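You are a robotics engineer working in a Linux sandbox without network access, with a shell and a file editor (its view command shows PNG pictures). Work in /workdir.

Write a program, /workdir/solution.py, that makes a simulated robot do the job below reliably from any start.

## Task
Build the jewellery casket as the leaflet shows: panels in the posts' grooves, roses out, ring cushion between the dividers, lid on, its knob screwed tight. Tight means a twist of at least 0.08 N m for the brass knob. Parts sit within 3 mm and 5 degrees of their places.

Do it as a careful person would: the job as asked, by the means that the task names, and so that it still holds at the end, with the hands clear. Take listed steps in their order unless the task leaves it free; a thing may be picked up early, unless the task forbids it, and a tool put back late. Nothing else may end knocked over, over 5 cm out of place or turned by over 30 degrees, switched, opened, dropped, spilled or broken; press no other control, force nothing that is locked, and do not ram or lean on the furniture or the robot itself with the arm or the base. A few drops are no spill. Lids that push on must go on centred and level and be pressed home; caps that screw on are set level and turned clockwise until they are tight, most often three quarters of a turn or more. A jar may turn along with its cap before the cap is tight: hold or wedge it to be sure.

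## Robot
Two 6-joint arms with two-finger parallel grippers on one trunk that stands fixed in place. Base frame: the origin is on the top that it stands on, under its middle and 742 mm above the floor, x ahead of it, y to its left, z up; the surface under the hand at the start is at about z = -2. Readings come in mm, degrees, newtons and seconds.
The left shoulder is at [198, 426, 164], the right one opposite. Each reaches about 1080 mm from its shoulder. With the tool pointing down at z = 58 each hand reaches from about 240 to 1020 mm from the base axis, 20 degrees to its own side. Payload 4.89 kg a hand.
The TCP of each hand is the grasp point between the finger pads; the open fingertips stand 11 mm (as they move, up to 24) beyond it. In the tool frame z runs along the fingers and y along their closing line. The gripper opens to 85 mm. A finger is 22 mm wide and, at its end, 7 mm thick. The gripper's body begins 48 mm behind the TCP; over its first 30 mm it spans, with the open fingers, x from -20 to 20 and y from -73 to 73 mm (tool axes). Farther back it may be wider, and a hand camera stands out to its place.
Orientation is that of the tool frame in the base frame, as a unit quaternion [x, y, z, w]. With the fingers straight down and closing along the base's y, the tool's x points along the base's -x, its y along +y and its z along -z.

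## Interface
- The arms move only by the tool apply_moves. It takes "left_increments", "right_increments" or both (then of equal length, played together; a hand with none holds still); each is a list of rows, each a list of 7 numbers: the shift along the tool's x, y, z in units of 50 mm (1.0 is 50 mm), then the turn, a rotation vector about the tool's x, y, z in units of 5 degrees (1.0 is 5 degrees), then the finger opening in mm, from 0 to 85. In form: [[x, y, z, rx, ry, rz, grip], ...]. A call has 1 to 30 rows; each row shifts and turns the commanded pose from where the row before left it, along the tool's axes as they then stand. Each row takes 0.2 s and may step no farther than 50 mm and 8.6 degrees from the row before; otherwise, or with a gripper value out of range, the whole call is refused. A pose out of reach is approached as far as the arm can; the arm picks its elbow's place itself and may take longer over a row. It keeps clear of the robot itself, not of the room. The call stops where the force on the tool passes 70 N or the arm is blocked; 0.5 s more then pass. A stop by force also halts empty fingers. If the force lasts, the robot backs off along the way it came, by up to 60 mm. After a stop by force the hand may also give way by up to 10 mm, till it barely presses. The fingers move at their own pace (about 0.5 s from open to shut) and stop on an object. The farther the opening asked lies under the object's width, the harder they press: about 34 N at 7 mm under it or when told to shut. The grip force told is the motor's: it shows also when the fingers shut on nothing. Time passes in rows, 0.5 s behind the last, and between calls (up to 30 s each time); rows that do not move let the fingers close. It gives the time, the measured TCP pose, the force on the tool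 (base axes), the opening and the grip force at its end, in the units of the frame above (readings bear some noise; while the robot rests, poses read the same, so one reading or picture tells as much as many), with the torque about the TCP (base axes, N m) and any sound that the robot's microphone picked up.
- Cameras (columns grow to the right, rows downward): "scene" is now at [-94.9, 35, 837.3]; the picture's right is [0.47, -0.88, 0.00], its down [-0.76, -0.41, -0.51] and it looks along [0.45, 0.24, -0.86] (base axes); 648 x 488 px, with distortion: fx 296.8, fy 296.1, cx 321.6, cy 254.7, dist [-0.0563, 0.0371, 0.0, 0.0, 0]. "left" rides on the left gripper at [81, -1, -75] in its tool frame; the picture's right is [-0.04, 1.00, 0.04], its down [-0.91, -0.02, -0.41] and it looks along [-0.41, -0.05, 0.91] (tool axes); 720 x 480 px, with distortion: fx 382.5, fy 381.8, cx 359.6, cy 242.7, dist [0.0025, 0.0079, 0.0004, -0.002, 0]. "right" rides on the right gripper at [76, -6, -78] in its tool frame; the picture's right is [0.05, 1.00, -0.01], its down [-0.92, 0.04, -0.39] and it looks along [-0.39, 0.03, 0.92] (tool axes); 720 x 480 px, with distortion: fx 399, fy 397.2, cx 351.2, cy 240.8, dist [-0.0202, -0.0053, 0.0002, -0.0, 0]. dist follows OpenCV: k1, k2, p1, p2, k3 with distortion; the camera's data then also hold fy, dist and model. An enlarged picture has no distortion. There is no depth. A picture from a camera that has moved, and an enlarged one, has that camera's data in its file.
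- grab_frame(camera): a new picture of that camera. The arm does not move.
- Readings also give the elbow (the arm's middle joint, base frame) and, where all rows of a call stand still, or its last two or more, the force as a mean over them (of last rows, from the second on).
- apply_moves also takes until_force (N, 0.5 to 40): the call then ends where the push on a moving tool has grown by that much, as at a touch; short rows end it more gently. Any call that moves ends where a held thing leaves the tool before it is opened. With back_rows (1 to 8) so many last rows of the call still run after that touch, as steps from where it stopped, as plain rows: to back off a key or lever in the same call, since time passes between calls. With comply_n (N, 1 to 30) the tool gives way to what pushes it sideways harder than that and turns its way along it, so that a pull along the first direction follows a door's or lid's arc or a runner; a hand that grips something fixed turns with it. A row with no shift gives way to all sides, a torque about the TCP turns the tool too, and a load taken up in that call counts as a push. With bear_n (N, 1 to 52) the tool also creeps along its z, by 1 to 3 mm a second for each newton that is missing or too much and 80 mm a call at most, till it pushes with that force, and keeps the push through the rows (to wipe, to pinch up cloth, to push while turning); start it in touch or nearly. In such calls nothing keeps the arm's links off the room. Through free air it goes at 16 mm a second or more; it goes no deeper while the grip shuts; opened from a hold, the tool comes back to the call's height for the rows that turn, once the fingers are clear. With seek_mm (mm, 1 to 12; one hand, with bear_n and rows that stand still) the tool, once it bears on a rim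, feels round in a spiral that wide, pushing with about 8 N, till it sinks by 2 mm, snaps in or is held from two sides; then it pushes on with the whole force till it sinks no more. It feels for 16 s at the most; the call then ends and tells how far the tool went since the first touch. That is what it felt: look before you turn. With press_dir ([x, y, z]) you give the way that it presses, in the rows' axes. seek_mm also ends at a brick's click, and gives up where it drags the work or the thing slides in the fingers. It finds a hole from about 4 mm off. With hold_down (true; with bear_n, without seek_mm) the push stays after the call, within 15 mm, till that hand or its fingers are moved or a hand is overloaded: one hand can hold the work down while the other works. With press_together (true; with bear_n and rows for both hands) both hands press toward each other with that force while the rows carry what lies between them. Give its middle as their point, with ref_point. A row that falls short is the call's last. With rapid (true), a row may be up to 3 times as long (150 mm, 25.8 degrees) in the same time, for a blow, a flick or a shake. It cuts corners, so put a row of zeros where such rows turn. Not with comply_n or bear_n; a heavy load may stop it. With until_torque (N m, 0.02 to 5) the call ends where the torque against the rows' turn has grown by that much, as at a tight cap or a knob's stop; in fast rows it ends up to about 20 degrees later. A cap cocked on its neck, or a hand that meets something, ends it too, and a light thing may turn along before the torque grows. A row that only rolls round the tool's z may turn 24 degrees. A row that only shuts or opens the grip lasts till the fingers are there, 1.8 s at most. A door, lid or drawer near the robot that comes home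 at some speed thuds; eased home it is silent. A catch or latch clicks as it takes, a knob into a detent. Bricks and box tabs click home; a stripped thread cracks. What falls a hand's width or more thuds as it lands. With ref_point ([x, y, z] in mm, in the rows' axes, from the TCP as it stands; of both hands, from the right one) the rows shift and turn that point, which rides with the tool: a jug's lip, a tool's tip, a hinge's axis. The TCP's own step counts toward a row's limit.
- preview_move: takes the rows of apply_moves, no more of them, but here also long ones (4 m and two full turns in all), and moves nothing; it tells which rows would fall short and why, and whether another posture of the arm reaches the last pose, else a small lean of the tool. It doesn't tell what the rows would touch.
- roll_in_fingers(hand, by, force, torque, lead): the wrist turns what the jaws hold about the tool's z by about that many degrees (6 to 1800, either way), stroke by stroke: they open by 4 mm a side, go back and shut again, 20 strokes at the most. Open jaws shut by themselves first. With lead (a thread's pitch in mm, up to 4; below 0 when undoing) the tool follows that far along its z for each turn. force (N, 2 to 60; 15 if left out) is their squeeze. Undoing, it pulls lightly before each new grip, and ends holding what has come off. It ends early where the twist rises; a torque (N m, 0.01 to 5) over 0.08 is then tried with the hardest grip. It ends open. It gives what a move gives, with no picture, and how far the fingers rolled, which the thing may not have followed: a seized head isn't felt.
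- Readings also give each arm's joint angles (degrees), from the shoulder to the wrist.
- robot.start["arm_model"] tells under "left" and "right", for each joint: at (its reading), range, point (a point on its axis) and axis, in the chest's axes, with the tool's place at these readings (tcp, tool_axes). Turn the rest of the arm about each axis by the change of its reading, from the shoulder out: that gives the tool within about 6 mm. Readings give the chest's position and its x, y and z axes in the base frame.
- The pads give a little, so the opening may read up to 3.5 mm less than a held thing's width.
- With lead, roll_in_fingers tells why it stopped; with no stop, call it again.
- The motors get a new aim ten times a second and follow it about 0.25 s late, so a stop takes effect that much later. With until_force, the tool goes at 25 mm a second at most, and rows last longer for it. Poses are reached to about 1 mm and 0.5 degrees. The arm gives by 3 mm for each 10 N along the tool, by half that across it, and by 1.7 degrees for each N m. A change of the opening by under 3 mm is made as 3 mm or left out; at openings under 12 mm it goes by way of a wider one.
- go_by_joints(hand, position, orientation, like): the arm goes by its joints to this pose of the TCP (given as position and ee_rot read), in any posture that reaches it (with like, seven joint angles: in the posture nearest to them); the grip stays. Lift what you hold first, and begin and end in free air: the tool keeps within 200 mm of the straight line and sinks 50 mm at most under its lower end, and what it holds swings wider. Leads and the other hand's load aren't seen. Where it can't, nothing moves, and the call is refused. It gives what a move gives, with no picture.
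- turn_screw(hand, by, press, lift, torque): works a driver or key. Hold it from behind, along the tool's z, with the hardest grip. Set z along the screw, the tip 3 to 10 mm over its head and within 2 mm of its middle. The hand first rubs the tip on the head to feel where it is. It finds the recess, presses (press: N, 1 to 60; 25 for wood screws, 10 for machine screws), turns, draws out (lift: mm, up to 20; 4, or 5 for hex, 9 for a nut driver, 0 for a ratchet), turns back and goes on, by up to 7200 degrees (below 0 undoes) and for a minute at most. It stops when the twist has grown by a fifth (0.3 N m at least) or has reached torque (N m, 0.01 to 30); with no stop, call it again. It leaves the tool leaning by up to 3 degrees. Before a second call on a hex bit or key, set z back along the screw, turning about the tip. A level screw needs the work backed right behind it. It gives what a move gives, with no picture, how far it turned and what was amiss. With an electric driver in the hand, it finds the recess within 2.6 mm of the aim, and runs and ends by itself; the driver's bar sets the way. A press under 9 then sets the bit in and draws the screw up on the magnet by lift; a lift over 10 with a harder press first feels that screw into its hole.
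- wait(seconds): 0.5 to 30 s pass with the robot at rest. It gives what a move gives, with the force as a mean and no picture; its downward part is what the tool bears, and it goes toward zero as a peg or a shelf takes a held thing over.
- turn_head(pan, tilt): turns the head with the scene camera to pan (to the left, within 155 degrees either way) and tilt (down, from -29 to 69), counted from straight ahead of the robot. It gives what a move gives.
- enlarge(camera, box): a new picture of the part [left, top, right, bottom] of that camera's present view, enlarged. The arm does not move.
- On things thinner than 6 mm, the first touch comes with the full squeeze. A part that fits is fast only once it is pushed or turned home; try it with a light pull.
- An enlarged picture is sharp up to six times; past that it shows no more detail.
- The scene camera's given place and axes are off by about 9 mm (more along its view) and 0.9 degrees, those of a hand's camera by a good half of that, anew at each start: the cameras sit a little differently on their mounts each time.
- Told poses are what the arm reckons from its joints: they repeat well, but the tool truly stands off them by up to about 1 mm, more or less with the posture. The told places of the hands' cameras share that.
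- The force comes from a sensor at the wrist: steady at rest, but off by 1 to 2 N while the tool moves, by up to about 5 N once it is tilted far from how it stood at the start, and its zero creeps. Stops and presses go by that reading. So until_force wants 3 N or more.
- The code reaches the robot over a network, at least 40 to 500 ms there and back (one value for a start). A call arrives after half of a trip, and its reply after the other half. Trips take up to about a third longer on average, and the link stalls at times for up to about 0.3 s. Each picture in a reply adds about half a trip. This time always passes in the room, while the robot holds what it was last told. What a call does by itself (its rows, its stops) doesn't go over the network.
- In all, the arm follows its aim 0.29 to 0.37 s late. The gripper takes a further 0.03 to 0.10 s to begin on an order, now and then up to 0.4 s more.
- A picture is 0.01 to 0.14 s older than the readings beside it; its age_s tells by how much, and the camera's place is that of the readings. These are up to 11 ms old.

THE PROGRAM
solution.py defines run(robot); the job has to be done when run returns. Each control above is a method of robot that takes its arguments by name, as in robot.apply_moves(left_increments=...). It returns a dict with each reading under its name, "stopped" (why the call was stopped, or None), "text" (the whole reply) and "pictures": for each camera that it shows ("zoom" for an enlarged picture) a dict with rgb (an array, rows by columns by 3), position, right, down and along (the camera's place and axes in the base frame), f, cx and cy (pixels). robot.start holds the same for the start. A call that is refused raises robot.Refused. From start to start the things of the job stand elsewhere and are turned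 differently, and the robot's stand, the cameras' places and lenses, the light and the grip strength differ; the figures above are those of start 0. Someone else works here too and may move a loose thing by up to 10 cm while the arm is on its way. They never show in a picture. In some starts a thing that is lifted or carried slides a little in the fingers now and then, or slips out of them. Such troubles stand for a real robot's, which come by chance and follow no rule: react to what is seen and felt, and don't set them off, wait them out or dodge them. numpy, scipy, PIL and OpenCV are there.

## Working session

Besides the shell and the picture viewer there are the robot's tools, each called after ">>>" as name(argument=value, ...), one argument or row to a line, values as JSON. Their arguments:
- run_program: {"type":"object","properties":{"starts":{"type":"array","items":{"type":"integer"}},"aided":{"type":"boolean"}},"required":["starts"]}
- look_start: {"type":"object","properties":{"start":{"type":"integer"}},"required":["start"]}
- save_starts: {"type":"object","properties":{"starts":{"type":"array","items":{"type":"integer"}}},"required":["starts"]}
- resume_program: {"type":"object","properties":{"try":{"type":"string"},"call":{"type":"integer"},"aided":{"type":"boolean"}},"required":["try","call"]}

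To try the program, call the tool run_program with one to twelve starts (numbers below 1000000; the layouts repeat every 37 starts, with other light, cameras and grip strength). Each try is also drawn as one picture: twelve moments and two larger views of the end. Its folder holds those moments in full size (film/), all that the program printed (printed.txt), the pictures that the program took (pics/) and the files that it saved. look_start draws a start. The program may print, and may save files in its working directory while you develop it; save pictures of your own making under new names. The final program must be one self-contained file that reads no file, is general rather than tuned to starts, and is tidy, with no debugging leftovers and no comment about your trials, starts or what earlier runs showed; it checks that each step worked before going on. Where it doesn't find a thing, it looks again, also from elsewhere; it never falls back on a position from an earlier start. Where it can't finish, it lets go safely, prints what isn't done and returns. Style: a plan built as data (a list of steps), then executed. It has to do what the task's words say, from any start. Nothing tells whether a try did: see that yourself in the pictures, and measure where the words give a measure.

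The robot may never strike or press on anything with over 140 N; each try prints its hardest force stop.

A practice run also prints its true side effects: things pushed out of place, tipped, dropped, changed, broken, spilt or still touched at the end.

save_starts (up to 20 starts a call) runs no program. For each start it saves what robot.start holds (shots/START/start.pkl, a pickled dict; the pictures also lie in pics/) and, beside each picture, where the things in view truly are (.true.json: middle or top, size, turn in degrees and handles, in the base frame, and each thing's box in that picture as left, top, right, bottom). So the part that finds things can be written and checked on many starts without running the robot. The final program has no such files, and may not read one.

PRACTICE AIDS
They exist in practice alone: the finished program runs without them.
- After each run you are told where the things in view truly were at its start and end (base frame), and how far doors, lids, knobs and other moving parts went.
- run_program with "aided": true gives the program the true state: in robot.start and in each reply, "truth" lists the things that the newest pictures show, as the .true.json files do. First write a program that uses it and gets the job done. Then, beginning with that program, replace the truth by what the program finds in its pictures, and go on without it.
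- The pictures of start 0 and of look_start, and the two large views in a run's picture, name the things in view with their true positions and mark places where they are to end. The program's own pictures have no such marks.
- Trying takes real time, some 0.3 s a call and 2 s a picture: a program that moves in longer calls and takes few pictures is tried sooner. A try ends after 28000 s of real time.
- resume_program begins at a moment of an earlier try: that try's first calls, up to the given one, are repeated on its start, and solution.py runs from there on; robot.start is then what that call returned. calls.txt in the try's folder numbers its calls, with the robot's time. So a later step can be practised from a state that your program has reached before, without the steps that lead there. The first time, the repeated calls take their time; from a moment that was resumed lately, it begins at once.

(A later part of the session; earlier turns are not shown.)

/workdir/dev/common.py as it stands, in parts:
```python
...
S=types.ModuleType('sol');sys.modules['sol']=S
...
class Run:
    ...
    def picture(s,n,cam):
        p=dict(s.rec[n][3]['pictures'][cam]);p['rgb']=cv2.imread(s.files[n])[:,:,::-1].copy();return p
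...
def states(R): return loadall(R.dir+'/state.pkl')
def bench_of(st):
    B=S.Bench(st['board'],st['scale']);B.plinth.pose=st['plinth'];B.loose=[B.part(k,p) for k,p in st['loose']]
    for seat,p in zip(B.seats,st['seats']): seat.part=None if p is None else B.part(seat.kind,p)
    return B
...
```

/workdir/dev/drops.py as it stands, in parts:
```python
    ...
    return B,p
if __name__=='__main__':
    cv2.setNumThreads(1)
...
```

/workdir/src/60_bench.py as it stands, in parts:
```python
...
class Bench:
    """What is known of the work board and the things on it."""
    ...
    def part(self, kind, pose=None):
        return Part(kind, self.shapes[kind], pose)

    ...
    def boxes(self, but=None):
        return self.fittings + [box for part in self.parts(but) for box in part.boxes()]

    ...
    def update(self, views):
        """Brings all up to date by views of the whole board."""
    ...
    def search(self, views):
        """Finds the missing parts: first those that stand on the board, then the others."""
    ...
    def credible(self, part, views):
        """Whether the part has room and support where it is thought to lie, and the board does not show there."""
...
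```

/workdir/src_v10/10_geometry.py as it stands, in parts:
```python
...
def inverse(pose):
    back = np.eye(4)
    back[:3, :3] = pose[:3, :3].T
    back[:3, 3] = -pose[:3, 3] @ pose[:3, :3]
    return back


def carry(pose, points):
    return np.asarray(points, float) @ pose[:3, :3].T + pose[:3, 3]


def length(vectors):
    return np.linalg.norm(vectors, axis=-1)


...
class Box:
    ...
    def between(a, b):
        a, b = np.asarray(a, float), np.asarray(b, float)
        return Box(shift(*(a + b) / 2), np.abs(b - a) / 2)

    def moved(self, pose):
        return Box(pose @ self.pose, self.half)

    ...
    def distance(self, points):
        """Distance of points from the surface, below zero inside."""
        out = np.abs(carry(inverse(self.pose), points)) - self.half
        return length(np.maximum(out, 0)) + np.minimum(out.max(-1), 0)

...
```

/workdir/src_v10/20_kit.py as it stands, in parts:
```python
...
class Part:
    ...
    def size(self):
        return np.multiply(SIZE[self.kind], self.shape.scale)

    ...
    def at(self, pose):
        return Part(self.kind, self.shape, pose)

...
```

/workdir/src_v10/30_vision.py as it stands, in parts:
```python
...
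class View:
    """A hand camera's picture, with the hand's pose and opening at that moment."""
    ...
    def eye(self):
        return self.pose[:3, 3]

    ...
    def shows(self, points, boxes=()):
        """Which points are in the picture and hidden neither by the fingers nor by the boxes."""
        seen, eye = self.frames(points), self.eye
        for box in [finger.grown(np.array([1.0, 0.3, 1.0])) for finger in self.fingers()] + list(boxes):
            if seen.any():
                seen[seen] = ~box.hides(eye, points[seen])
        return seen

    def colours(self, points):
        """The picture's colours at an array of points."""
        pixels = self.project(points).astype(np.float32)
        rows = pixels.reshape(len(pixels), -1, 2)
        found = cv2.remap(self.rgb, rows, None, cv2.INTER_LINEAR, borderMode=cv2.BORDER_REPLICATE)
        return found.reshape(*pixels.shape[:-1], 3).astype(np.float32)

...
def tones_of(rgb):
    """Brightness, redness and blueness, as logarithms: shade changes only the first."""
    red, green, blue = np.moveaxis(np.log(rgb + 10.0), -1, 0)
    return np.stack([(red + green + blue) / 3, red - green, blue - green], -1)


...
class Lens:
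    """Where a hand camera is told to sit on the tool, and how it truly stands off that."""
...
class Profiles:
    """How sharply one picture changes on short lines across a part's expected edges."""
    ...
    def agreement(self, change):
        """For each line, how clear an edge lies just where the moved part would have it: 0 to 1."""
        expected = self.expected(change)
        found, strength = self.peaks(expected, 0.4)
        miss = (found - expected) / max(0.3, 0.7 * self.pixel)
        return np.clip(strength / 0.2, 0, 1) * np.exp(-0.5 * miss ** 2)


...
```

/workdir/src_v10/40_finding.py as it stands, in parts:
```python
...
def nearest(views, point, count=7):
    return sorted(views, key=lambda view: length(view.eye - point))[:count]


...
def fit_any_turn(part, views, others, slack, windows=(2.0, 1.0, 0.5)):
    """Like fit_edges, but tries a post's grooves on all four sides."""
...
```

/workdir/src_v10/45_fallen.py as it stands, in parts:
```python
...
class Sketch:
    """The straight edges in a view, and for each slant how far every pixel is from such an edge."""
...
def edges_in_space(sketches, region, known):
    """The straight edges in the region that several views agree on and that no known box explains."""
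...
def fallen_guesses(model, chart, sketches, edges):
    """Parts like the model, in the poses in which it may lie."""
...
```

View /workdir/view/a.png

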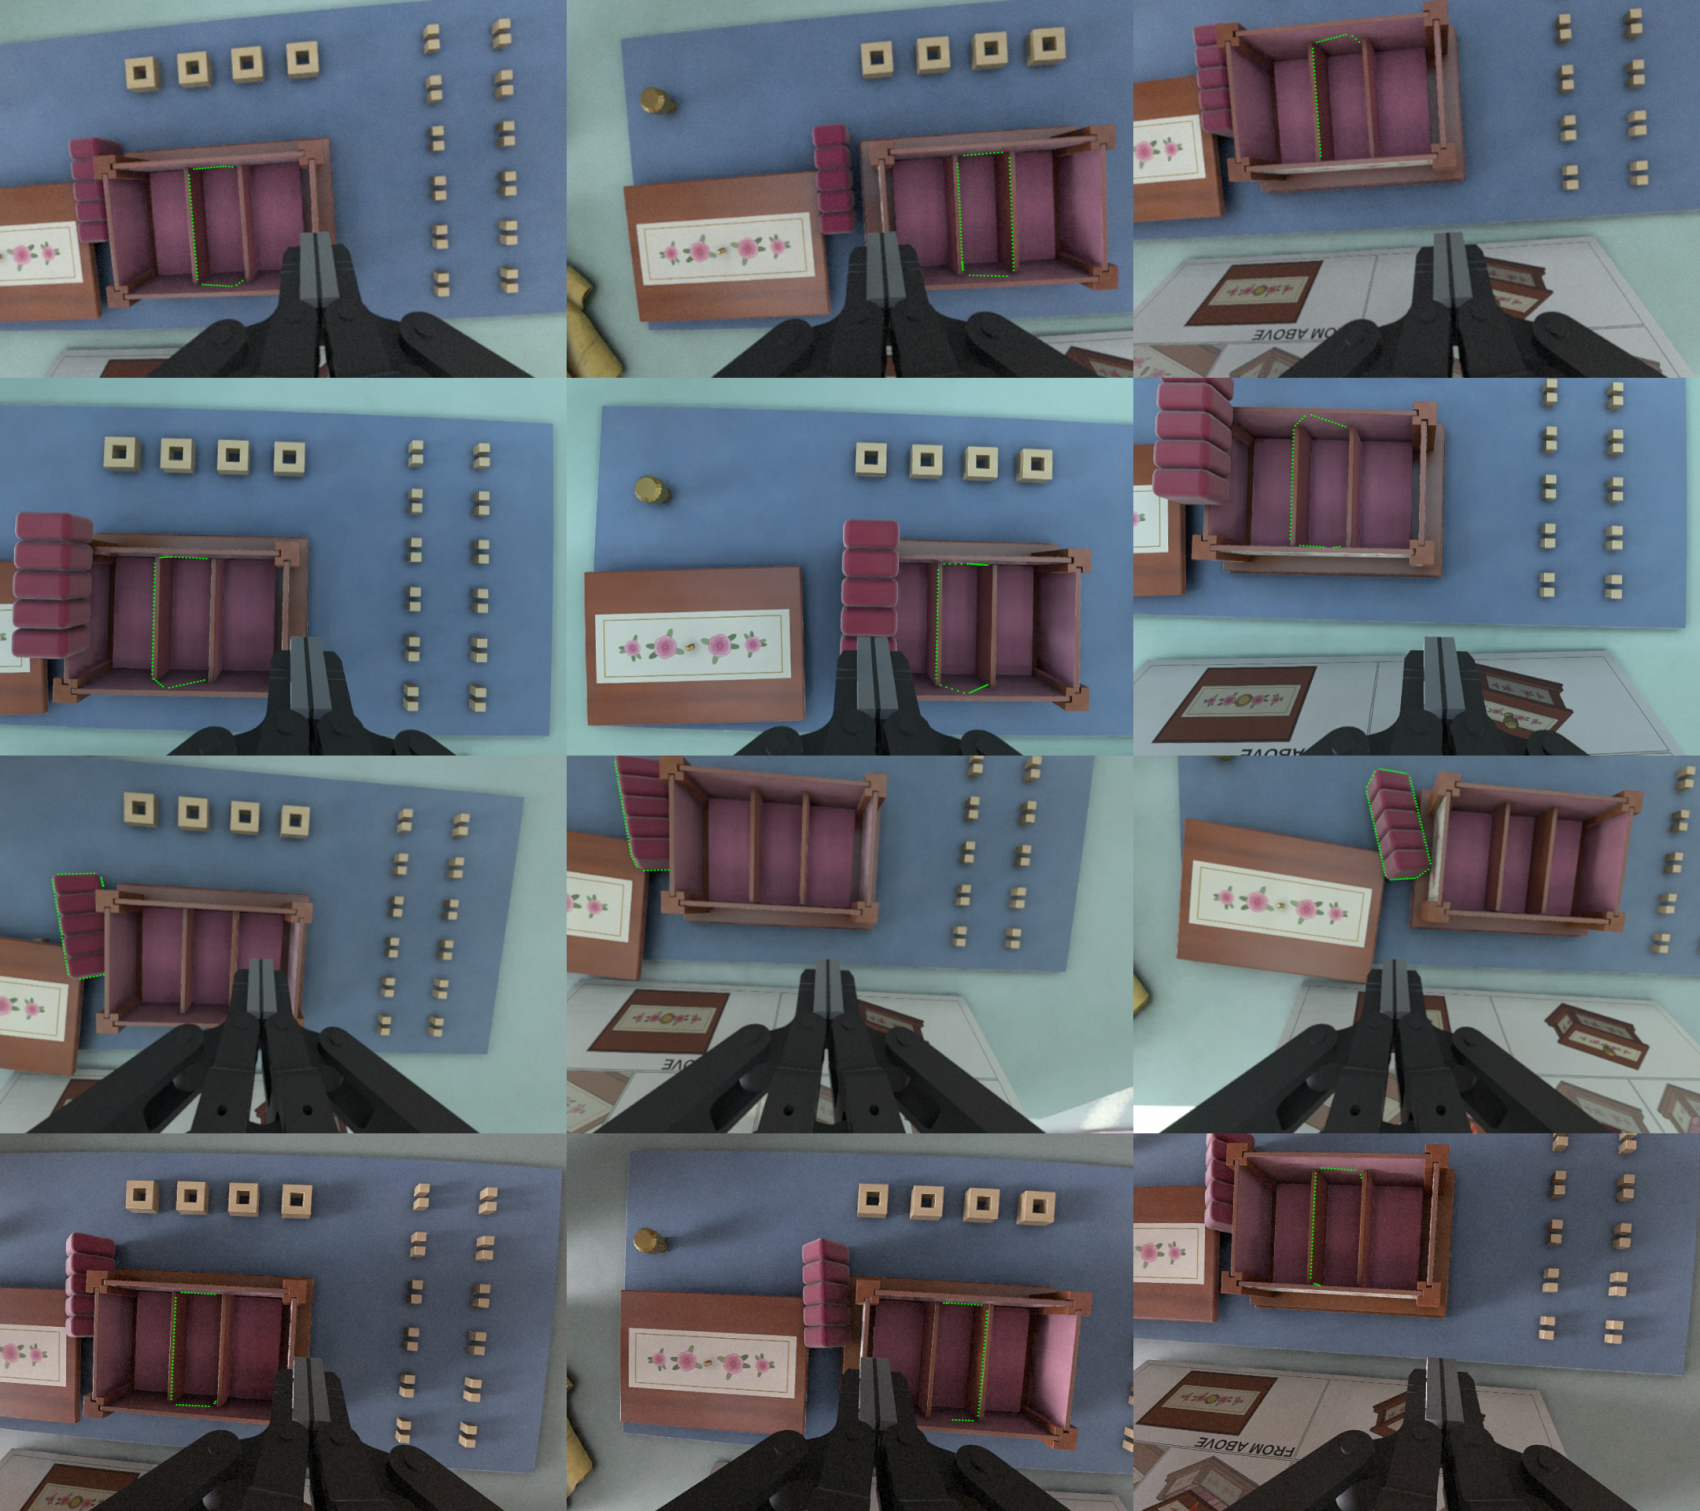

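```bash
cd /workdir && cat src/30_vision.py src/45_fallen.py
```

```text
# ---------------------------------------------------------------------------- pictures

class View:
    """A hand camera's picture, with the hand's pose and opening at that moment."""

    def __init__(self, picture, lens, opening):
        self.lens, self.opening = lens, opening
        self.rgb = np.asarray(picture["rgb"])
        self.size = np.array(self.rgb.shape[1::-1])
        self.told = frame(picture["position"], picture["along"], picture["right"])
        self.focal = np.array([picture["f"], picture.get("fy") or picture["f"]], float)
        self.centre = np.array([picture["cx"], picture["cy"]], float)
        self.dist = np.array(picture.get("dist", np.zeros(5)), float)
        self.matrix = np.array([[self.focal[0], 0, self.centre[0]],
                                [0, self.focal[1], self.centre[1]], [0, 0, 1]])

    @property
    def pose(self):
        return self.told @ self.lens.correction

    @property
    def eye(self):
        return self.pose[:3, 3]

    @property
    def tool(self):
        return self.told @ inverse(self.lens.mount)

    def fingers(self):
        return [box.moved(self.tool) for box in finger_boxes(self.opening)]

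    def project(self, points, pose=None):
        local = carry(inverse(self.pose if pose is None else pose), points)
        depth = np.maximum(local[..., 2], 1.0)
        x, y = np.clip(local[..., 0] / depth, -9, 9), np.clip(local[..., 1] / depth, -9, 9)
        k1, k2, p1, p2, k3 = self.dist
        r2 = np.minimum(x * x + y * y, 2.2)
        gain = 1 + r2 * (k1 + r2 * (k2 + r2 * k3))
        bent = [x * gain + 2 * p1 * x * y + p2 * (r2 + 2 * x * x),
                y * gain + 2 * p2 * x * y + p1 * (r2 + 2 * y * y)]
        return np.stack(bent, -1) * self.focal + self.centre

    def on_level(self, pixels, z):
        """Where the rays through these pixels meet the level plane at z."""
        pixels = np.asarray(pixels, float).reshape(-1, 1, 2)
        flat = cv2.undistortPoints(pixels, self.matrix, self.dist)[:, 0]
        rays = np.c_[flat, np.ones(len(flat))] @ self.pose[:3, :3].T
        return self.eye + rays * (z - self.eye[2]) / rays[:, 2:]

    def frames(self, points, border=4):
        pixels = self.project(points)
        return ((pixels > border) & (pixels < self.size - 1 - border)).all(-1)

    def shows(self, points, boxes=()):
        """Which points are in the picture and hidden neither by the fingers nor by the boxes."""
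        seen, eye = self.frames(points), self.eye
        for box in [finger.grown(np.array([1.0, 0.3, 1.0])) for finger in self.fingers()] + list(boxes):
            if seen.any():
                seen[seen] = ~box.hides(eye, points[seen])
        return seen

    def colours(self, points):
        """The picture's colours at an array of points."""
        pixels = self.project(points).astype(np.float32)
        rows = pixels.reshape(len(pixels), -1, 2)
        found = cv2.remap(self.rgb, rows, None, cv2.INTER_LINEAR, borderMode=cv2.BORDER_REPLICATE)
        return found.reshape(*pixels.shape[:-1], 3).astype(np.float32)

    def covered(self, boxes):
        """The mask of the pixels that these boxes cover."""
        mask = np.zeros(self.rgb.shape[:2], np.uint8)
        for box in boxes:
            cv2.fillConvexPoly(mask, cv2.convexHull(np.round(self.project(box.corners())).astype(np.int32)), 1)
        return mask > 0

    @cached_property
    def tones(self):
        """The picture's tones, counted from those of the blue work board."""
        tones = tones_of(cv2.GaussianBlur(self.rgb.astype(np.float32), (0, 0), 0.8))
        some = tones[::4, ::4].reshape(-1, 3)
        bluest = np.argsort(some[:, 1] - some[:, 2])[len(some) // 40:len(some) // 14]
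        return tones - np.median(some[bluest], 0)


def tones_of(rgb):
    """Brightness, redness and blueness, as logarithms: shade changes only the first."""
    red, green, blue = np.moveaxis(np.log(rgb + 10.0), -1, 0)
    return np.stack([(red + green + blue) / 3, red - green, blue - green], -1)


@dataclass
class Lens:
    """Where a hand camera is told to sit on the tool, and how it truly stands off that."""
    mount: np.ndarray
    correction: np.ndarray


# ---------------------------------------------------------------------------- edge fitting

def outline(part, view, others):
    """The part's edge points that the view shows, with the direction along and across each."""
    edges, rotation = part.shape.edges, part.pose[:3, :3].T
    points = carry(part.pose, edges[:, :3])
    along, face, other, outward = (edges[:, i:i + 3] @ rotation for i in (3, 6, 9, 12))
    radius, change = edges[:, 15:16], edges[:, 16]
    sight = unit(view.eye - points)
    across = unit(np.cross(along, sight))
    front, other_front = dot(face, sight) > 0, dot(other, sight) > 0
    crease = (front & other_front)[:, None]
    across *= np.where(dot(across, np.where(crease, outward, face + other)) < 0, -1, 1)[:, None]
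    keep = (front | other_front) & (np.abs(dot(along, sight)) < 0.97)
    keep &= ~crease[:, 0] | (radius[:, 0] < 0.9)
    blockers = [box.grown(-0.1) for box in part.boxes()] + list(others)
    keep[keep] = view.shows((points + 0.5 * sight)[keep], blockers)
    points = points + radius * (np.where(crease, unit(face + other), across) - face - other)
    return points[keep], along[keep], across[keep], change[keep]


class Profiles:
    """How sharply one picture changes on short lines across a part's expected edges."""

    def __init__(self, part, view, others, reach):
        self.points, along, self.across, change = outline(part, view, others)
        self.count = len(self.points)
        if not self.count:
            return
        self.pixel = np.median((self.points - view.eye) @ view.pose[:3, 2]) / view.focal[0]
        self.step = max(self.pixel / 2, 0.06)
        steps = int(np.ceil(reach / self.step)) + 6
        self.offsets = np.arange(-steps, steps + 1) * self.step
        lines = self.points[:, None] + self.across[:, None] * self.offsets[:, None]
        spread = np.linspace(-1, 1, 5)[:, None] * max(0.7, 1.5 * self.pixel)
        tones = tones_of(view.colours(lines[:, :, None] + along[:, None, None] * spread).mean(2))
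        slope = ndimage.gaussian_filter1d(tones, 1.5, axis=1, order=1) * 6
        self.strength = np.select([change[:, None] == DARKER, change[:, None] == PALER],
                                  [-slope[..., 0], -slope[..., 0] - 1.5 * slope[..., 2]],
                                  length(slope * (1.0, 1.6, 1.0)))

    def peaks(self, expected, window):
        """The offset and strength of the best edge near the expected offset on each line."""
        s = self.strength
        crest = (s[:, 1:-1] >= s[:, :-2]) & (s[:, 1:-1] > s[:, 2:]) & (s[:, 1:-1] > 0.06)
        nearness = np.exp(-0.5 * ((self.offsets[1:-1] - expected[:, None]) / max(window, self.pixel)) ** 2)
        best = (crest * np.minimum(s[:, 1:-1], 0.7) * nearness).argmax(1)
        rows = np.arange(self.count)
        before, peak, after = s[rows, best], s[rows, best + 1], s[rows, best + 2]
        between = np.clip((before - after) / (2 * (before - 2 * peak + after) - 1e-9), -0.5, 0.5)
        return self.offsets[best + 1] + between * self.step, peak * crest[rows, best]

    def expected(self, change):
        return dot(carry(change, self.points) - self.points, self.across)

    def agreement(self, change):
        """For each line, how clear an edge lies just where the moved part would have it: 0 to 1."""
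        expected = self.expected(change)
        found, strength = self.peaks(expected, 0.4)
        miss = (found - expected) / max(0.3, 0.7 * self.pixel)
        return np.clip(strength / 0.2, 0, 1) * np.exp(-0.5 * miss ** 2)


@dataclass
class Fit:
    pose: np.ndarray
    score: float      # the share of the expected edges that the pictures bear out
    worst: float      # that share in the poorest picture
    ends: float       # that share among the edges that tell where the part lies along its length

    def __lt__(self, other):
        return self.score < other.score


def fit_edges(part, views, others, slack, windows=(1.5, 0.8, 0.4), anchor=None):
    """Moves the part's pose till its edges lie on those in the views.

    slack tells how far the pose may be off the anchor, as six_of does, about the part's middle."""
    to_middle = shift(z=part.size[2] / 2)
    anchor = (part.pose if anchor is None else anchor) @ to_middle
    stiffness = np.diag(1 / np.square(slack))
    lines, change = [], np.eye(4)
    for window in windows:
        part = part.at(change @ part.pose)
        lines = [Profiles(part, view, others, 2 * window) for view in views]
        lines = [line for line in lines if line.count]
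        if not lines:
            return Fit(part.pose, 0.0, 0.0, 0.0)
        start = middle = part.pose @ to_middle
        change = np.eye(4)
        for narrowing in (1.0, 1.0, 0.7, 0.5, 0.4):
            normal, pull = stiffness.copy(), -stiffness @ six_of(inverse(anchor) @ middle)
            for line in lines:
                expected = line.expected(change)
                found, strength = line.peaks(expected, window * max(narrowing, 0.7))
                noise = np.hypot(0.1, 0.4 * line.pixel)
                miss = found - expected
                weight = np.clip(strength / 0.4, 0, 1) ** 2 / (4 * noise ** 2)
                weight /= (1 + (miss / max(window * narrowing, 2 * noise)) ** 2) ** 2
                across = line.across @ middle[:3, :3]
                rows = np.c_[across, np.radians(np.cross(carry(inverse(start), line.points), across))]
                normal += rows.T @ (rows * weight[:, None])
                pull += rows.T @ (miss * weight)
            middle = middle @ motion(np.linalg.solve(normal, pull))
            change = middle @ inverse(start)
    agreements = [line.agreement(change) for line in lines]
    score = np.concatenate(agreements).mean()
    worst = min([score] + [each.mean() for each in agreements if len(each) > 20])
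    telling = np.concatenate([line.across @ part.pose[:3, part.size.argmax()] for line in lines]) ** 2
    ends = (telling @ np.concatenate(agreements) + score) / (telling.sum() + 1)
    return Fit(trued(change @ part.pose), score, worst, ends)
# ---------------------------------------------------------------------------- fallen things

SLANTS = 12    # directions into which a picture's straight edges are sorted
FLIPS = [np.eye(4), turn(X, 180), turn(Y, 180), turn(Z, 180)]
ROLLS = np.array([turn(Z, roll) for roll in range(0, 360, 3)])
BOX_EDGES = np.array([pair for pair in itertools.combinations(CUBE, 2) if np.dot(*pair) == 1])


class Sketch:
    """The straight edges in a view, and for each slant how far every pixel is from such an edge."""

    def __init__(self, view):
        self.view = view
        images = [np.clip(110 + gain * view.tones[..., tone], 0, 255) for tone, gain in ((0, 70), (1, 150))]
        found = [cv2.createLineSegmentDetector().detect(image.astype(np.uint8))[0] for image in images]
        self.strokes = np.vstack([np.zeros((0, 1, 4))] + [each for each in found if each is not None]).reshape(-1, 2, 2)
        self.free = ~view.covered([box.grown(2.0) for box in view.fingers()])
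        self.free[[0, -1]] = self.free[:, [0, -1]] = False
        slants = heading(np.diff(self.strokes, axis=1)[:, 0].T)
        self.gaps = np.ones((SLANTS, *self.free.shape), np.uint8)
        for n, layer in enumerate(self.gaps):
            alike = np.abs(wrapped(2 * slants - 360 * n / SLANTS)) < 320 / SLANTS
            cv2.polylines(layer, list(np.round(self.strokes[alike]).astype(np.int32)), False, 0)
            layer[:] = np.minimum(4 * cv2.distanceTransform(layer, cv2.DIST_L2, 3), 255)

    def bears_out(self, edges, tolerance):
        """For edges in space, as pairs of ends: the share that lies on a stroke, and the share in view."""
        first, last = np.moveaxis(self.view.project(edges).astype(np.float32), -2, 0)
        slant = np.round(heading(np.moveaxis(last - first, -1, 0)) * SLANTS / 180).astype(int) % SLANTS
        nearness = np.exp(-0.5 * (np.arange(256) / (4 * tolerance)) ** 2)
        met = seen = 0
        for share in np.linspace(0.05, 0.95, 6):
            pixels = np.clip(first + share * (last - first) + 0.5, 0, self.view.size - 1).astype(int)
            free = self.free[pixels[..., 1], pixels[..., 0]] / 6
            met, seen = met + free * nearness[self.gaps[slant, pixels[..., 1], pixels[..., 0]]], seen + free
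        return met, seen


def sketches_near(sketches, point):
    return sorted(sketches, key=lambda sketch: length(sketch.view.eye - point))[:8]


def edges_in_space(sketches, region, known):
    """The straight edges in the region that several views agree on and that no known box explains."""
    heights = np.arange(region.corners()[:, 2].min(), region.corners()[:, 2].max(), 2.0)
    pairs = np.array(list(itertools.product(range(len(heights)), repeat=2)))
    found = []
    for sketch in sketches:
        strokes = sketch.strokes[length(np.diff(sketch.strokes, axis=1)[:, 0]) > 28]
        for ends in np.stack([sketch.view.on_level(strokes, z).reshape(-1, 2, 3) for z in heights], 1):
            if region.distance(ends[5]).max() > 0 or not sketch.bears_out(ends[5], 1)[1] > 0.8:
                continue
            edges = ends[pairs, (0, 1)]
            met, seen = np.sum([other.bears_out(edges, 1.3) for other in sketches_near(sketches, ends[5, 0])
                                if other is not sketch], 0)
            support = met / (seen + 1)
            edge = edges[support.argmax()]
            points = np.linspace(*edge, 9)
            if support.max() > 0.35 and np.median(np.min([box.distance(points) for box in known], 0)) > 2:
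                found.append((support.max() * np.sqrt(length(edge[1] - edge[0])), edge))
    edges = []
    for _, edge in sorted(found, key=lambda each: -each[0]):
        if all(length(edge.mean(0) - other.mean(0)) > 3 for other in edges):
            edges.append(edge)
    return edges


def boxes_along(edge, half):
    """The poses of a box of this half size that has the edge on one of its own, flush with an end."""
    span, poses = length(edge[1] - edge[0]), []
    for order in itertools.permutations(range(3)):
        sides = half[list(order)]
        if span - 6 < 2 * sides[2] < 4 * span:
            axes = np.eye(4)[[*order, 3]]
            axes[0] *= np.linalg.det(axes)
            poses += [frame(a, b - a, (0.6, 0.3, 0.74)) @ ROLLS @ shift(*sides) @ axes for a, b in (edge, edge[::-1])]
    return np.reshape(poses, (-1, 4, 4))


def box_guesses(sketches, edges, half):
    """For each edge, the pose of a box of this half size that suits the views best; the best first."""
    spans, guesses = length(np.diff(BOX_EDGES, axis=1)[:, 0] * half), []
    for edge in edges:
        if not len(poses := boxes_along(edge, half)):
            continue
        ribs = np.einsum("nij,ekj->neki", poses[:, :3, :3], BOX_EDGES * half) + poses[:, None, None, :3, 3]
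        totals = 0
        for sketch in sketches_near(sketches, edge[0]):
            eye = np.einsum("nij,ni->nj", poses[:, :3, :3], sketch.view.eye - poses[:, :3, 3])
            facing = (eye[:, None] * BOX_EDGES.mean(1) > half).any(-1)
            totals = totals + (np.array(sketch.bears_out(ribs, 2.5)) * facing) @ spans
        support = totals[0] / (totals[1] + 4 * half.sum())
        guesses.append((support.max(), poses[support.argmax()]))
    return [pose for support, pose in sorted(guesses, key=lambda guess: -guess[0]) if support > 0.35]


def knob_guesses(model, chart, views):
    """The knob as it may lie where the views agree best on a patch of brass."""
    patches = [(score, carry(spot, z * Z)) for z in range(3, 100, 3)
               for score, spot in chart.matches(chart.cut(views, brassy, z), (20, 20), 6, [0], 3)]
    middles, guesses = [], []
    for _, middle in sorted(patches, key=lambda patch: -patch[0]):
        if all(length((middle - other)[:2]) > 40 for other in middles):
            middles.append(middle)
    ways = [turn(Z, yaw) @ turn(Y, tilt) for yaw in range(0, 360, 24) for tilt in (70, 90)] + FLIPS[:2]
    for middle in middles[:4]:
        poses = shift(*middle) @ ways @ shift(z=-0.58 * model.size[2])
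        fits = sorted(fit_edges(model.at(pose), nearest(views, middle), (), ANY_WAY, (3.0, 1.5, 0.7)) for pose in poses)
        guesses += [model.at(fit.pose) for fit in fits[-3:]]
    return guesses


def fallen_guesses(model, chart, sketches, edges):
    """Parts like the model, in the poses in which it may lie."""
    if model.kind == "knob":
        return knob_guesses(model, chart, [sketch.view for sketch in sketches])
    body, poses = model.body, []
    for pose in box_guesses(sketches, edges, body.half):
        if all(length((pose - other)[:3, 3]) > 1.5 for other in poses):
            poses.append(pose)
    flips = FLIPS[:2] if model.kind in ("post", "lid") else FLIPS[:1]
    return [model.at(pose @ flip @ inverse(body.pose)) for pose in poses for flip in flips]
```

```bash
cd /workdir && sed -n 1,223p src/40_finding.py | grep -v "#DEV" | sed -n 1,150p
```

```text
# ---------------------------------------------------------------------------- finding things

UPRIGHT = (4, 4, 1.5, 0.3, 0.3, 8)    # slack of a part that stands on the board
LEVEL = (2, 2, 0.05, 0.02, 0.02, 0.5)    # of the plinth
SEATED = (2, 2, 0.05, 0.1, 0.1, 3)       # of a part in its seat
ANY_WAY = (4, 4, 4, 8, 8, 8)


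def ramp(values, low, high):
    return np.clip((values - low) / (high - low), 0, 1)


def reddish(tones):
    return ramp(tones[..., 1], 0.14, 0.34)


def deep_red(tones):
    return ramp(tones[..., 1], 0.28, 0.44)


def wooden(tones):
    return deep_red(tones) * ramp(tones[..., 2], -0.1, -0.22)


def blue_or_red(tones):
    return np.maximum(ramp(tones[..., 2] - tones[..., 1], -0.26, -0.14), deep_red(tones) / 2)


def unlike_board(tones):
    return ramp(length(tones * (0.25, 1, 1)), 0.14, 0.3)


def brassy(tones):
    return ramp(tones[..., 1], 0.08, 0.18) * ramp(tones[..., 2], -0.42, -0.58)


class Chart:
    """A level grid onto which pictures are laid, so that what lies at its height comes out sharp."""

    def __init__(self, pose, size, cell=1.0):
        self.cell = cell
        self.cells = tuple(int(side / cell) for side in size)
        self.pose = pose @ shift(-size[0] / 2, -size[1] / 2)

    def lay(self, view, image, z):
        """Lays an image that is rid of distortion onto the grid at height z."""
        plane = (inverse(view.pose) @ self.pose @ shift(z=z))[:3, [0, 1, 3]] * (self.cell, self.cell, 1)
        return cv2.warpPerspective(image, view.matrix @ plane, self.cells,
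                                   flags=cv2.INTER_LINEAR | cv2.WARP_INVERSE_MAP)

    def cut(self, views, colour, z, known=()):
        """How much of a colour the views agree on at height z, leaving out the known boxes."""
        total = 0
        for view in views:
            free = 1.0 - view.covered([box.grown(1.0) for box in view.fingers() + list(known)])
            image = np.dstack([colour(view.tones) * free, free]).astype(np.float32)
            total = total + self.lay(view, cv2.undistort(image, view.matrix, view.dist), z)
        return total[..., 0] / np.maximum(total[..., 1], min(len(views), 1.5))

    def spot(self, column, row, yaw=0.0):
        return self.pose @ shift(column * self.cell, row * self.cell) @ turn(Z, yaw)

    def matches(self, field, size, border, yaws, most=8):
        """The best places of a rectangle that is high in the field, with a low border."""
        radius = int((length(np.divide(size, 2) + border) + 1) / self.cell)
        x, y = np.meshgrid(*[np.arange(-radius, radius + 1) * self.cell] * 2)
        best, best_yaw = np.full(field.shape, -9.0), np.zeros(field.shape)
        for yaw in yaws:
            c, s = turn(Z, yaw)[:2, 0]
            outside = np.maximum(np.abs(c * x + s * y) - size[0] / 2, np.abs(c * y - s * x) - size[1] / 2)
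            inner = ramp(outside, self.cell / 2, -self.cell / 2)
            ring = ramp(outside - border, self.cell / 2, -self.cell / 2) - inner
            kernel = (inner / inner.sum() - ring / ring.sum()).astype(np.float32)
            score = cv2.filter2D(field, -1, kernel, borderType=cv2.BORDER_CONSTANT)
            best_yaw[score > best] = yaw
            best = np.maximum(best, score)
        found = []
        for _ in range(most):
            row, column = np.unravel_index(best.argmax(), best.shape)
            found.append((best[row, column], self.spot(column, row, best_yaw[row, column])))
            cv2.circle(best, (int(column), int(row)), int(12 / self.cell), -9.0, -1)
        return found


def find_board(view):
    """Roughly, the pose of the blue work board's middle, or None."""
    chart = Chart(shift(*view.eye[:2], BOARD_THICKNESS / 2), (1300, 1300), 8.0)
    score, pose = chart.matches(chart.cut([view], blue_or_red, 0), BOARD, 24, range(-90, 90, 2), 1)[0]
    return pose if score > 0.3 else None


def find_lid(chart, views, scale, known):
    """The lid's pose, by its pale inlay in red wood, or None. The chart lies at the lid's foot."""
    field = chart.cut(views, deep_red, SIZE["lid"][2] * scale, known)
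    score, pose = chart.matches(-field, np.multiply(INLAY, scale), 9, range(0, 180, 3), 1)[0]
    return pose if score > 0.35 else None


def find_plinth(chart, views, scale):
    """The plinth's pose, by the wood round its lining, or None. The chart lies at the plinth's foot."""
    field = chart.cut(views, wooden, (DECK + 3) * scale)
    size = np.multiply((PAD_EDGES[2], PAD_HALF_WIDTH), 2 * scale)
    score, pose = chart.matches(-field, size, 15, range(-90, 90, 2), 1)[0]
    return pose if score > 0.35 else None


def nearest(views, point, count=7):
    return sorted(views, key=lambda view: length(view.eye - point))[:count]


def colour_at(points, views, colour):
    """How much of the colour the views show at each of the points."""
    total, count = np.zeros((2, len(points)))
    for view in views:
        seen = view.shows(points)
        columns, rows = np.round(view.project(points[seen])).astype(int).T
        total[seen] += colour(view.tones[rows, columns])
        count += seen
    return total / np.maximum(count, 1)


def top_colour(part, views, colour):
    """How much of the colour the views show on the part's top, in its poorest fifth."""
    size = part.size
    long_side = (X, Y)[int(size[1] > size[0])] * size * (0.5 if part.kind in ("post", "knob") else 0.95)
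    points = carry(part.pose, np.linspace(-0.5, 0.5, 25)[:, None] * long_side + Z * (size[2] - 0.5))
    return colour_at(points, views, colour).reshape(5, 5).mean(1).min()


def rose_side(part, views, others):
    """Above zero if the panel's +y face is the one mottled with roses, and not the plain lining.

    One good view counts about one; what the sun bleaches counts nothing."""
    size, evidence = part.size, 0.0
    x, z = np.meshgrid(np.arange(10 - size[0] / 2, size[0] / 2 - 10), np.arange(12, size[2] - 12))
    for side, view in itertools.product((1, -1), views):
        points = carry(part.pose, np.dstack([x, np.full(x.shape, side * (size[1] / 2 + 0.2)), z]))
        colours, facing = view.colours(points), unit(view.eye - points) @ part.pose[:3, 1] * side > 0.2
        seen = ndimage.minimum_filter(facing & view.shows(points, others) & (colours.max(-1) < 225), 5)
        if seen.mean() > 0.1:
            pink = tones_of(colours)[..., 1:].sum(-1) * seen
            fine, broad = (ndimage.gaussian_filter(pink, blur)[seen] / ndimage.gaussian_filter(1.0 * seen, blur)[seen]
                           for blur in (2.5, 7))
            evidence += side * ramp(seen.mean(), 0.1, 0.6) * np.clip(np.log(np.std(fine - broad) / 0.035), -1.3, 1.3)
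    return evidence


def fit_any_turn(part, views, others, slack, windows=(2.0, 1.0, 0.5)):
    """Like fit_edges, but tries a post's grooves on all four sides."""
    fit = fit_edges(part, views, others, slack, windows)
```

```bash
cd /workdir && sed -n 150,223p src/40_finding.py | grep -v "#DEV" | sed -n 1,32p; nproc; grep -H "\] fallen \[(" runs/0{2,3}*/log.txt | awk -F"'" '{print $2}' | sort | uniq -c;  grep -H "\] fallen \[('cushion" runs/0{2,3}*/log.txt | grep -v "^runs/037" | cut -c1-120; ls dev
```

```text
def fit_any_turn(part, views, others, slack, windows=(2.0, 1.0, 0.5)):
    """Like fit_edges, but tries a post's grooves on all four sides."""
    fit = fit_edges(part, views, others, slack, windows)
    if part.kind != "post":
        return fit
    turned = [part.at(fit.pose @ turn(Z, yaw)) for yaw in (0, 90, 180, 270)]
    fits = [fit_edges(each, views, others, slack, windows[-2:]) for each in turned]
    return max(fits)


def find_standing(chart, views, model, count, known):
    """Up to count parts like the model that stand upright on the chart."""
    kind, size = model.kind, model.size
    colour = brassy if kind == "knob" else reddish
    yaws = {"post": range(0, 90, 6), "knob": [0]}.get(kind, range(0, 180, 2))
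    field = chart.cut(views, colour, size[2] - (3.5 if kind in ("cushion", "knob") else 1.0), known)
    found = []
    for score, pose in chart.matches(field, size[:2] * (0.85 if kind == "knob" else 1), 4, yaws, 14):
        part = model.at(pose)
        if score < 0.15 or len(found) == count:
            break
        if any(other.hull().distance(part.middle) < 6 for other in found) or top_colour(part, views, colour) < 0.4:
            continue
        others = list(known) + [box for other in found for box in other.boxes()]
        fit = fit_any_turn(part, views, others, UPRIGHT)
        part.pose = fit.pose
        cover = top_colour(part, views, colour)
        if fit.score > 0.5 and cover > 0.75:
            found.append(part)
    return found

2
     52 cushion
     33 divider
     20 knob
      3 long panel
     40 post
     10 short panel
runs/028_start205/log.txt:[888 1031] fallen [('cushion', 0.62, [421, 283, 96], 11)]
runs/028_start205/log.txt:[949 1114] fallen [('cushion', 0.73, [359, 231, 66], 113)]
cal2.py
cal3.py
cal4.py
common.py
cover.py
cover2.py
cred.py
cush.py
dims.py
drops.py
ends.py
faces.py
fall.py
fit_board.py
hooks.py
inside.py
inside2.py
metro.py
metro2.py
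metro3.py
metro4.py
pecks.py
rose1.py
rose2.py
show.py
t.py
t1.py
t2.sh
t3.py
t4.py
t5.py
t6.py
t7.py
t8.py
t_board.py
t_find.py
t_hold.py
t_joint.py
t_pl.py
t_plan.py
tones.py
x_drop.py
x_fool.py
x_grip.py
x_hop.py
x_miss.py
x_slip.py
x_wedge.py
```

```bash
cd /workdir && cat > dev/cand.py <<'EOF'
"""cache the fitted candidates of every survey that looked for fallen parts"""
from common import *
import os,re
S.log=lambda *a:None
def cases(pattern):
    for f in sorted(glob.glob('/workdir/runs/0[23]*/log.txt')):
        name=f.split('/')[-2]
        if int(name[:3])<26: continue
        for n in sorted({int(l[1:].split()[0]) for l in open(f) if re.search(pattern,l)}): yield name,n
def load(name,n):
    R=Run(name);st=next((s for s in states(R) if s['n']==n and s.get('views')),None)
    if not st: return None,None
    lens=S.Lens(*st['arm'][:2]);return bench_of(st),[S.View(R.picture(*k),lens,o) for k,o in st['views']]
def dumpb(B): return dict(board=B.board,scale=B.scale,plinth=B.plinth.pose,loose=[(p.kind,p.pose) for p in B.loose],seats=[s.part and s.part.pose for s in B.seats])
class Done(Exception): pass
def ff(self,chart,views):
    sketches=[S.Sketch(v) for v in views]
    region=S.Box.between((0,0,-S.BOARD_THICKNESS),(*chart.cells,100)).moved(chart.pose)
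    edges=S.edges_in_space(sketches,region,self.boxes()+self.surroundings[2:])
    guesses=[]
    for kind in filter(self.missing,S.HANDLING):
        c=S.fallen_guesses(self.part(kind),chart,sketches,edges)
        guesses+=S.itertools.islice((e for e in c if self.credible(e,views)),36)
    fits=[S.fit_any_turn(g,S.nearest(views,g.middle),self.boxes(),S.ANY_WAY,(3.,1.5,.7)) for g in guesses]
    raise Done((dumpb(self),[(g.kind,f.pose,f.score,self.credible(g.at(f.pose),views)) for g,f in zip(guesses,fits)]))
if __name__=='__main__':
    os.makedirs('/tmp/cand',exist_ok=True);S.Bench.find_fallen=ff
    for i,(name,n) in enumerate(cases(sys.argv[1])):
        out=f'/tmp/cand/{name}_{n}.pkl'
        if i%2!=int(sys.argv[2]) or os.path.exists(out): continue
        B,views=load(name,n)
        if not B: continue
        t=time.time()
        try: B.update(views)
        except Done as e: pickle.dump(e.args[0],open(out,'wb'))
        print(name,n,round(time.time()-t),flush=True)
EOF
export OMP_NUM_THREADS=1 OPENBLAS_NUM_THREADS=1; (python dev/cand.py "\] fallen \[\('cushion" 0 > /tmp/c0.txt 2>&1 & python dev/cand.py "\] fallen \[\('cushion" 1 > /tmp/c1.txt 2>&1; wait); tail -3 /tmp/c0.txt /tmp/c1.txt; ls /tmp/cand | wc -l
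```

```text
Still running in the background as job /tmp/bash_jobs.1000/347dbcefb755 (pid 14827).
```

```bash
cd /workdir; cat /tmp/bash_jobs.1000/347dbcefb755/rc 2>/dev/null; tail -n 3 /tmp/c0.txt; tail -n 3 /tmp/c1.txt; ls /tmp/cand | wc -l; pgrep -af cand.py; md5sum solution.py
```

```text
0
037_start255 1060 30
037_start255 1649 33
037_start255 2018 29
037_start255 1530 4
037_start255 1831 29
037_start255 2190 30
50
82027cbb061d66d52a9eea6bfc6aa876  solution.py
```

```bash
cd /workdir && cat > dev/rib.py <<'EOF'
from cand import *
from scipy import ndimage
def ribbing(part,views,others):
    roll=part.size[1]/5
    y=(np.arange(4)[:,None]-2+np.linspace(0,1,20))*roll
    points=S.carry(part.pose,y[...,None,None]*S.Y+np.array([(x,0,part.size[2]/2+z) for x,z in ((0,0),(4,0),(-4,0),(0,4),(0,-4))]))
    tot=[]
    for v in views:
        seen=v.shows(points[:,:,0],others).all(1)
        b=S.tones_of(v.colours(points).mean(2))[...,0]
        dip=ndimage.grey_closing(b,(1,7))-b
        tot+=list(dip.max(1)[seen])
    return (np.median(tot) if tot else 0),len(tot)
def clear_score(part,views,others):
    a=[];c=[]
    for v in views:
        l=S.Profiles(part,v,others,1.4)
        if l.count: a.append(l.agreement(np.eye(4)));c.append(np.min([b.distance(l.points) for b in others],0)>3)
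    a,c=np.concatenate(a),np.concatenate(c)
    return a[c].mean() if c.any() else 0,c.mean()
if __name__=='__main__':
  for f in sorted(glob.glob('/tmp/cand/*.pkl')):
    name,n=f.split('/')[-1][:-4].rsplit('_',1);n=int(n)
    if sys.argv[1:] and not any(a in f for a in sys.argv[1:]): continue
    _,views=load(name,n);st,c=pickle.load(open(f,'rb'));B=bench_of(st);shown=[]
    print(name,n)
    for k,pose,sc,cred in sorted(c,key=lambda e:-e[2]):
        p=B.part(k,pose)
        if k!='cushion' or not cred or sc<.45 or any(S.length(p.middle-m)<10 for m in shown) or len(shown)>3: continue
        shown.append(p.middle);near=S.nearest(views,p.middle)
        print('    %.2f'%sc,S.carry(S.inverse(B.plinth.pose),p.middle).round(),'tilt %3.0f'%p.tilt,'rib %.2f (%d)'%ribbing(p,near,B.boxes()),'clear %.2f (%.2f)'%clear_score(p,near,B.boxes()))
EOF
python dev/rib.py 028_ 234_1189 234_1280 234_1399 237_1104 237_1168 241_1100 241_1273 242_ 254_1142 254_1307 255_1060 255_1530 255_1649
```

```text
028_start205 888
    0.57 [-51.   6.  87.] tilt 106 rib 0.07 (21) clear 0.56 (1.00)
    0.55 [-68.   5.  78.] tilt  47 rib 0.06 (21) clear 0.55 (1.00)
    0.54 [329. -91.  18.] tilt  72 rib 0.02 (12) clear 0.53 (1.00)
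    0.53 [-49.  -1.  63.] tilt 172 rib 0.05 (22) clear 0.52 (0.98)
028_start205 949
    0.73 [30.  4. 60.] tilt  67 rib 0.31 (14) clear 0.73 (0.98)
    0.58 [219.  68.  43.] tilt  17 rib 0.01 (9) clear 0.61 (1.00)
    0.57 [238.  20.  40.] tilt  95 rib 0.09 (11) clear 0.60 (0.84)
    0.47 [ 18. -32.  60.] tilt  81 rib 0.13 (16) clear 0.45 (0.94)
037_start234 1189
    0.64 [ 7.  1. 69.] tilt   4 rib 0.04 (21) clear 0.67 (0.88)
    0.64 [117. -28.  38.] tilt  92 rib 0.19 (20) clear 0.64 (0.99)
    0.59 [-23.  -5.  80.] tilt  89 rib 0.04 (12) clear 0.59 (0.99)
    0.58 [116.  -9.  37.] tilt  88 rib 0.11 (18) clear 0.60 (0.99)
037_start234 1280
    0.71 [-2.  2. 48.] tilt 140 rib 0.04 (20) clear 0.34 (0.07)
    0.59 [10.  2. 71.] tilt 178 rib 0.04 (22) clear 0.62 (0.90)
    0.51 [44.  2. 52.] tilt  30 rib 0.03 (21) clear 0.54 (0.72)
    0.51 [-51.  -0.  66.] tilt  22 rib 0.04 (19) clear 0.48 (0.93)
037_start234 1399
    0.63 [-56.  -2.  58.] tilt  92 rib 0.05 (16) clear 0.59 (0.96)
    0.56 [-27.  -2.  63.] tilt 177 rib 0.03 (12) clear 0.55 (0.99)
    0.53 [ 3. -1. 64.] tilt 101 rib 0.04 (21) clear 0.54 (0.99)
    0.50 [-27.  11.  63.] tilt   3 rib 0.03 (10) clear 0.51 (0.99)
037_start237 1104
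    0.69 [-1.  1. 45.] tilt 165 rib 0.04 (20) clear 0.68 (0.63)
    0.65 [120. -33.  17.] tilt  87 rib 0.17 (22) clear 0.65 (0.99)
    0.63 [ 2. 24. 51.] tilt 144 rib 0.04 (15) clear 0.34 (0.61)
    0.62 [119. -17.  18.] tilt 157 rib 0.18 (21) clear 0.60 (0.99)
037_start237 1168
    0.65 [125. -34.  17.] tilt  91 rib 0.21 (16) clear 0.65 (1.00)
    0.59 [-26.  -3.  83.] tilt  96 rib 0.05 (12) clear 0.59 (0.99)
    0.58 [116. -34.  26.] tilt 123 rib 0.26 (16) clear 0.56 (0.83)
    0.57 [10. -1. 68.] tilt 175 rib 0.05 (20) clear 0.55 (0.90)
037_start241 1100
    0.66 [ 1.  0. 49.] tilt 140 rib 0.02 (16) clear 0.34 (0.09)
    0.59 [ 75. -24.  78.] tilt   1 rib 0.27 (22) clear 0.59 (0.98)
    0.57 [15.  1. 75.] tilt 166 rib 0.04 (16) clear 0.58 (0.96)
    0.52 [-53.   1.  63.] tilt  49 rib 0.05 (24) clear 0.50 (0.68)
037_start241 1273
    0.62 [ 75. -24.  78.] tilt 179 rib 0.26 (22) clear 0.62 (0.98)
    0.57 [-52.   1.  66.] tilt 149 rib 0.06 (24) clear 0.58 (0.94)
    0.52 [21.  1. 66.] tilt  18 rib 0.03 (16) clear 0.53 (0.92)
    0.52 [-16.   1.  68.] tilt  85 rib 0.03 (16) clear 0.51 (0.94)
037_start242 1022
    0.69 [104. -23.  61.] tilt 140 rib 0.36 (24) clear 0.69 (0.99)
    0.60 [ 0.  1. 60.] tilt 123 rib 0.05 (21) clear 0.64 (0.87)
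    0.56 [-23.   1.  69.] tilt 121 rib 0.04 (17) clear 0.56 (0.98)
    0.55 [196.  72.  42.] tilt   4 rib 0.01 (12) clear 0.55 (1.00)
037_start242 956
    0.68 [ 1. -0. 43.] tilt 158 rib 0.03 (20) clear 0.81 (0.17)
    0.66 [104. -23.  62.] tilt 140 rib 0.35 (17) clear 0.66 (0.99)
    0.56 [-54.  -3.  60.] tilt  94 rib 0.04 (20) clear 0.58 (0.91)
    0.55 [ 92. -29.  73.] tilt  40 rib 0.28 (18) clear 0.55 (0.99)
037_start254 1142
    0.70 [116. -25.  29.] tilt  29 rib 0.16 (23) clear 0.69 (1.00)
    0.69 [-50.   3.  53.] tilt 156 rib 0.04 (20) clear 0.71 (0.92)
    0.61 [32.  2. 72.] tilt 163 rib 0.03 (14) clear 0.42 (0.92)
037_start254 1307
    0.74 [ 2.  2. 49.] tilt 155 rib 0.04 (19) clear 0.72 (0.58)
    0.69 [42.  2. 48.] tilt 116 rib 0.04 (16) clear 0.69 (0.90)
    0.67 [116. -25.  29.] tilt  28 rib 0.16 (23) clear 0.67 (1.00)
    0.66 [-45.   2.  50.] tilt  21 rib 0.05 (20) clear 0.69 (0.82)
037_start255 1060
    0.79 [ 1.  0. 43.] tilt 176 rib 0.07 (20) clear 0.97 (0.61)
    0.78 [113. -48.  26.] tilt 130 rib 0.21 (23) clear 0.78 (0.99)
    0.67 [111. -30.  27.] tilt  50 rib 0.16 (21) clear 0.66 (0.98)
    0.63 [-52.   2.  67.] tilt 176 rib 0.10 (23) clear 0.60 (0.99)
037_start255 1649
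    0.76 [ 187. -113.   47.] tilt  90 rib 0.07 (18) clear 0.76 (1.00)
    0.63 [210.  71.  41.] tilt   9 rib 0.03 (11) clear 0.63 (1.00)
    0.62 [62. -3. 80.] tilt 178 rib 0.12 (22) clear 0.49 (0.76)
    0.58 [-50.   0.  65.] tilt 178 rib 0.09 (23) clear 0.57 (0.93)
```

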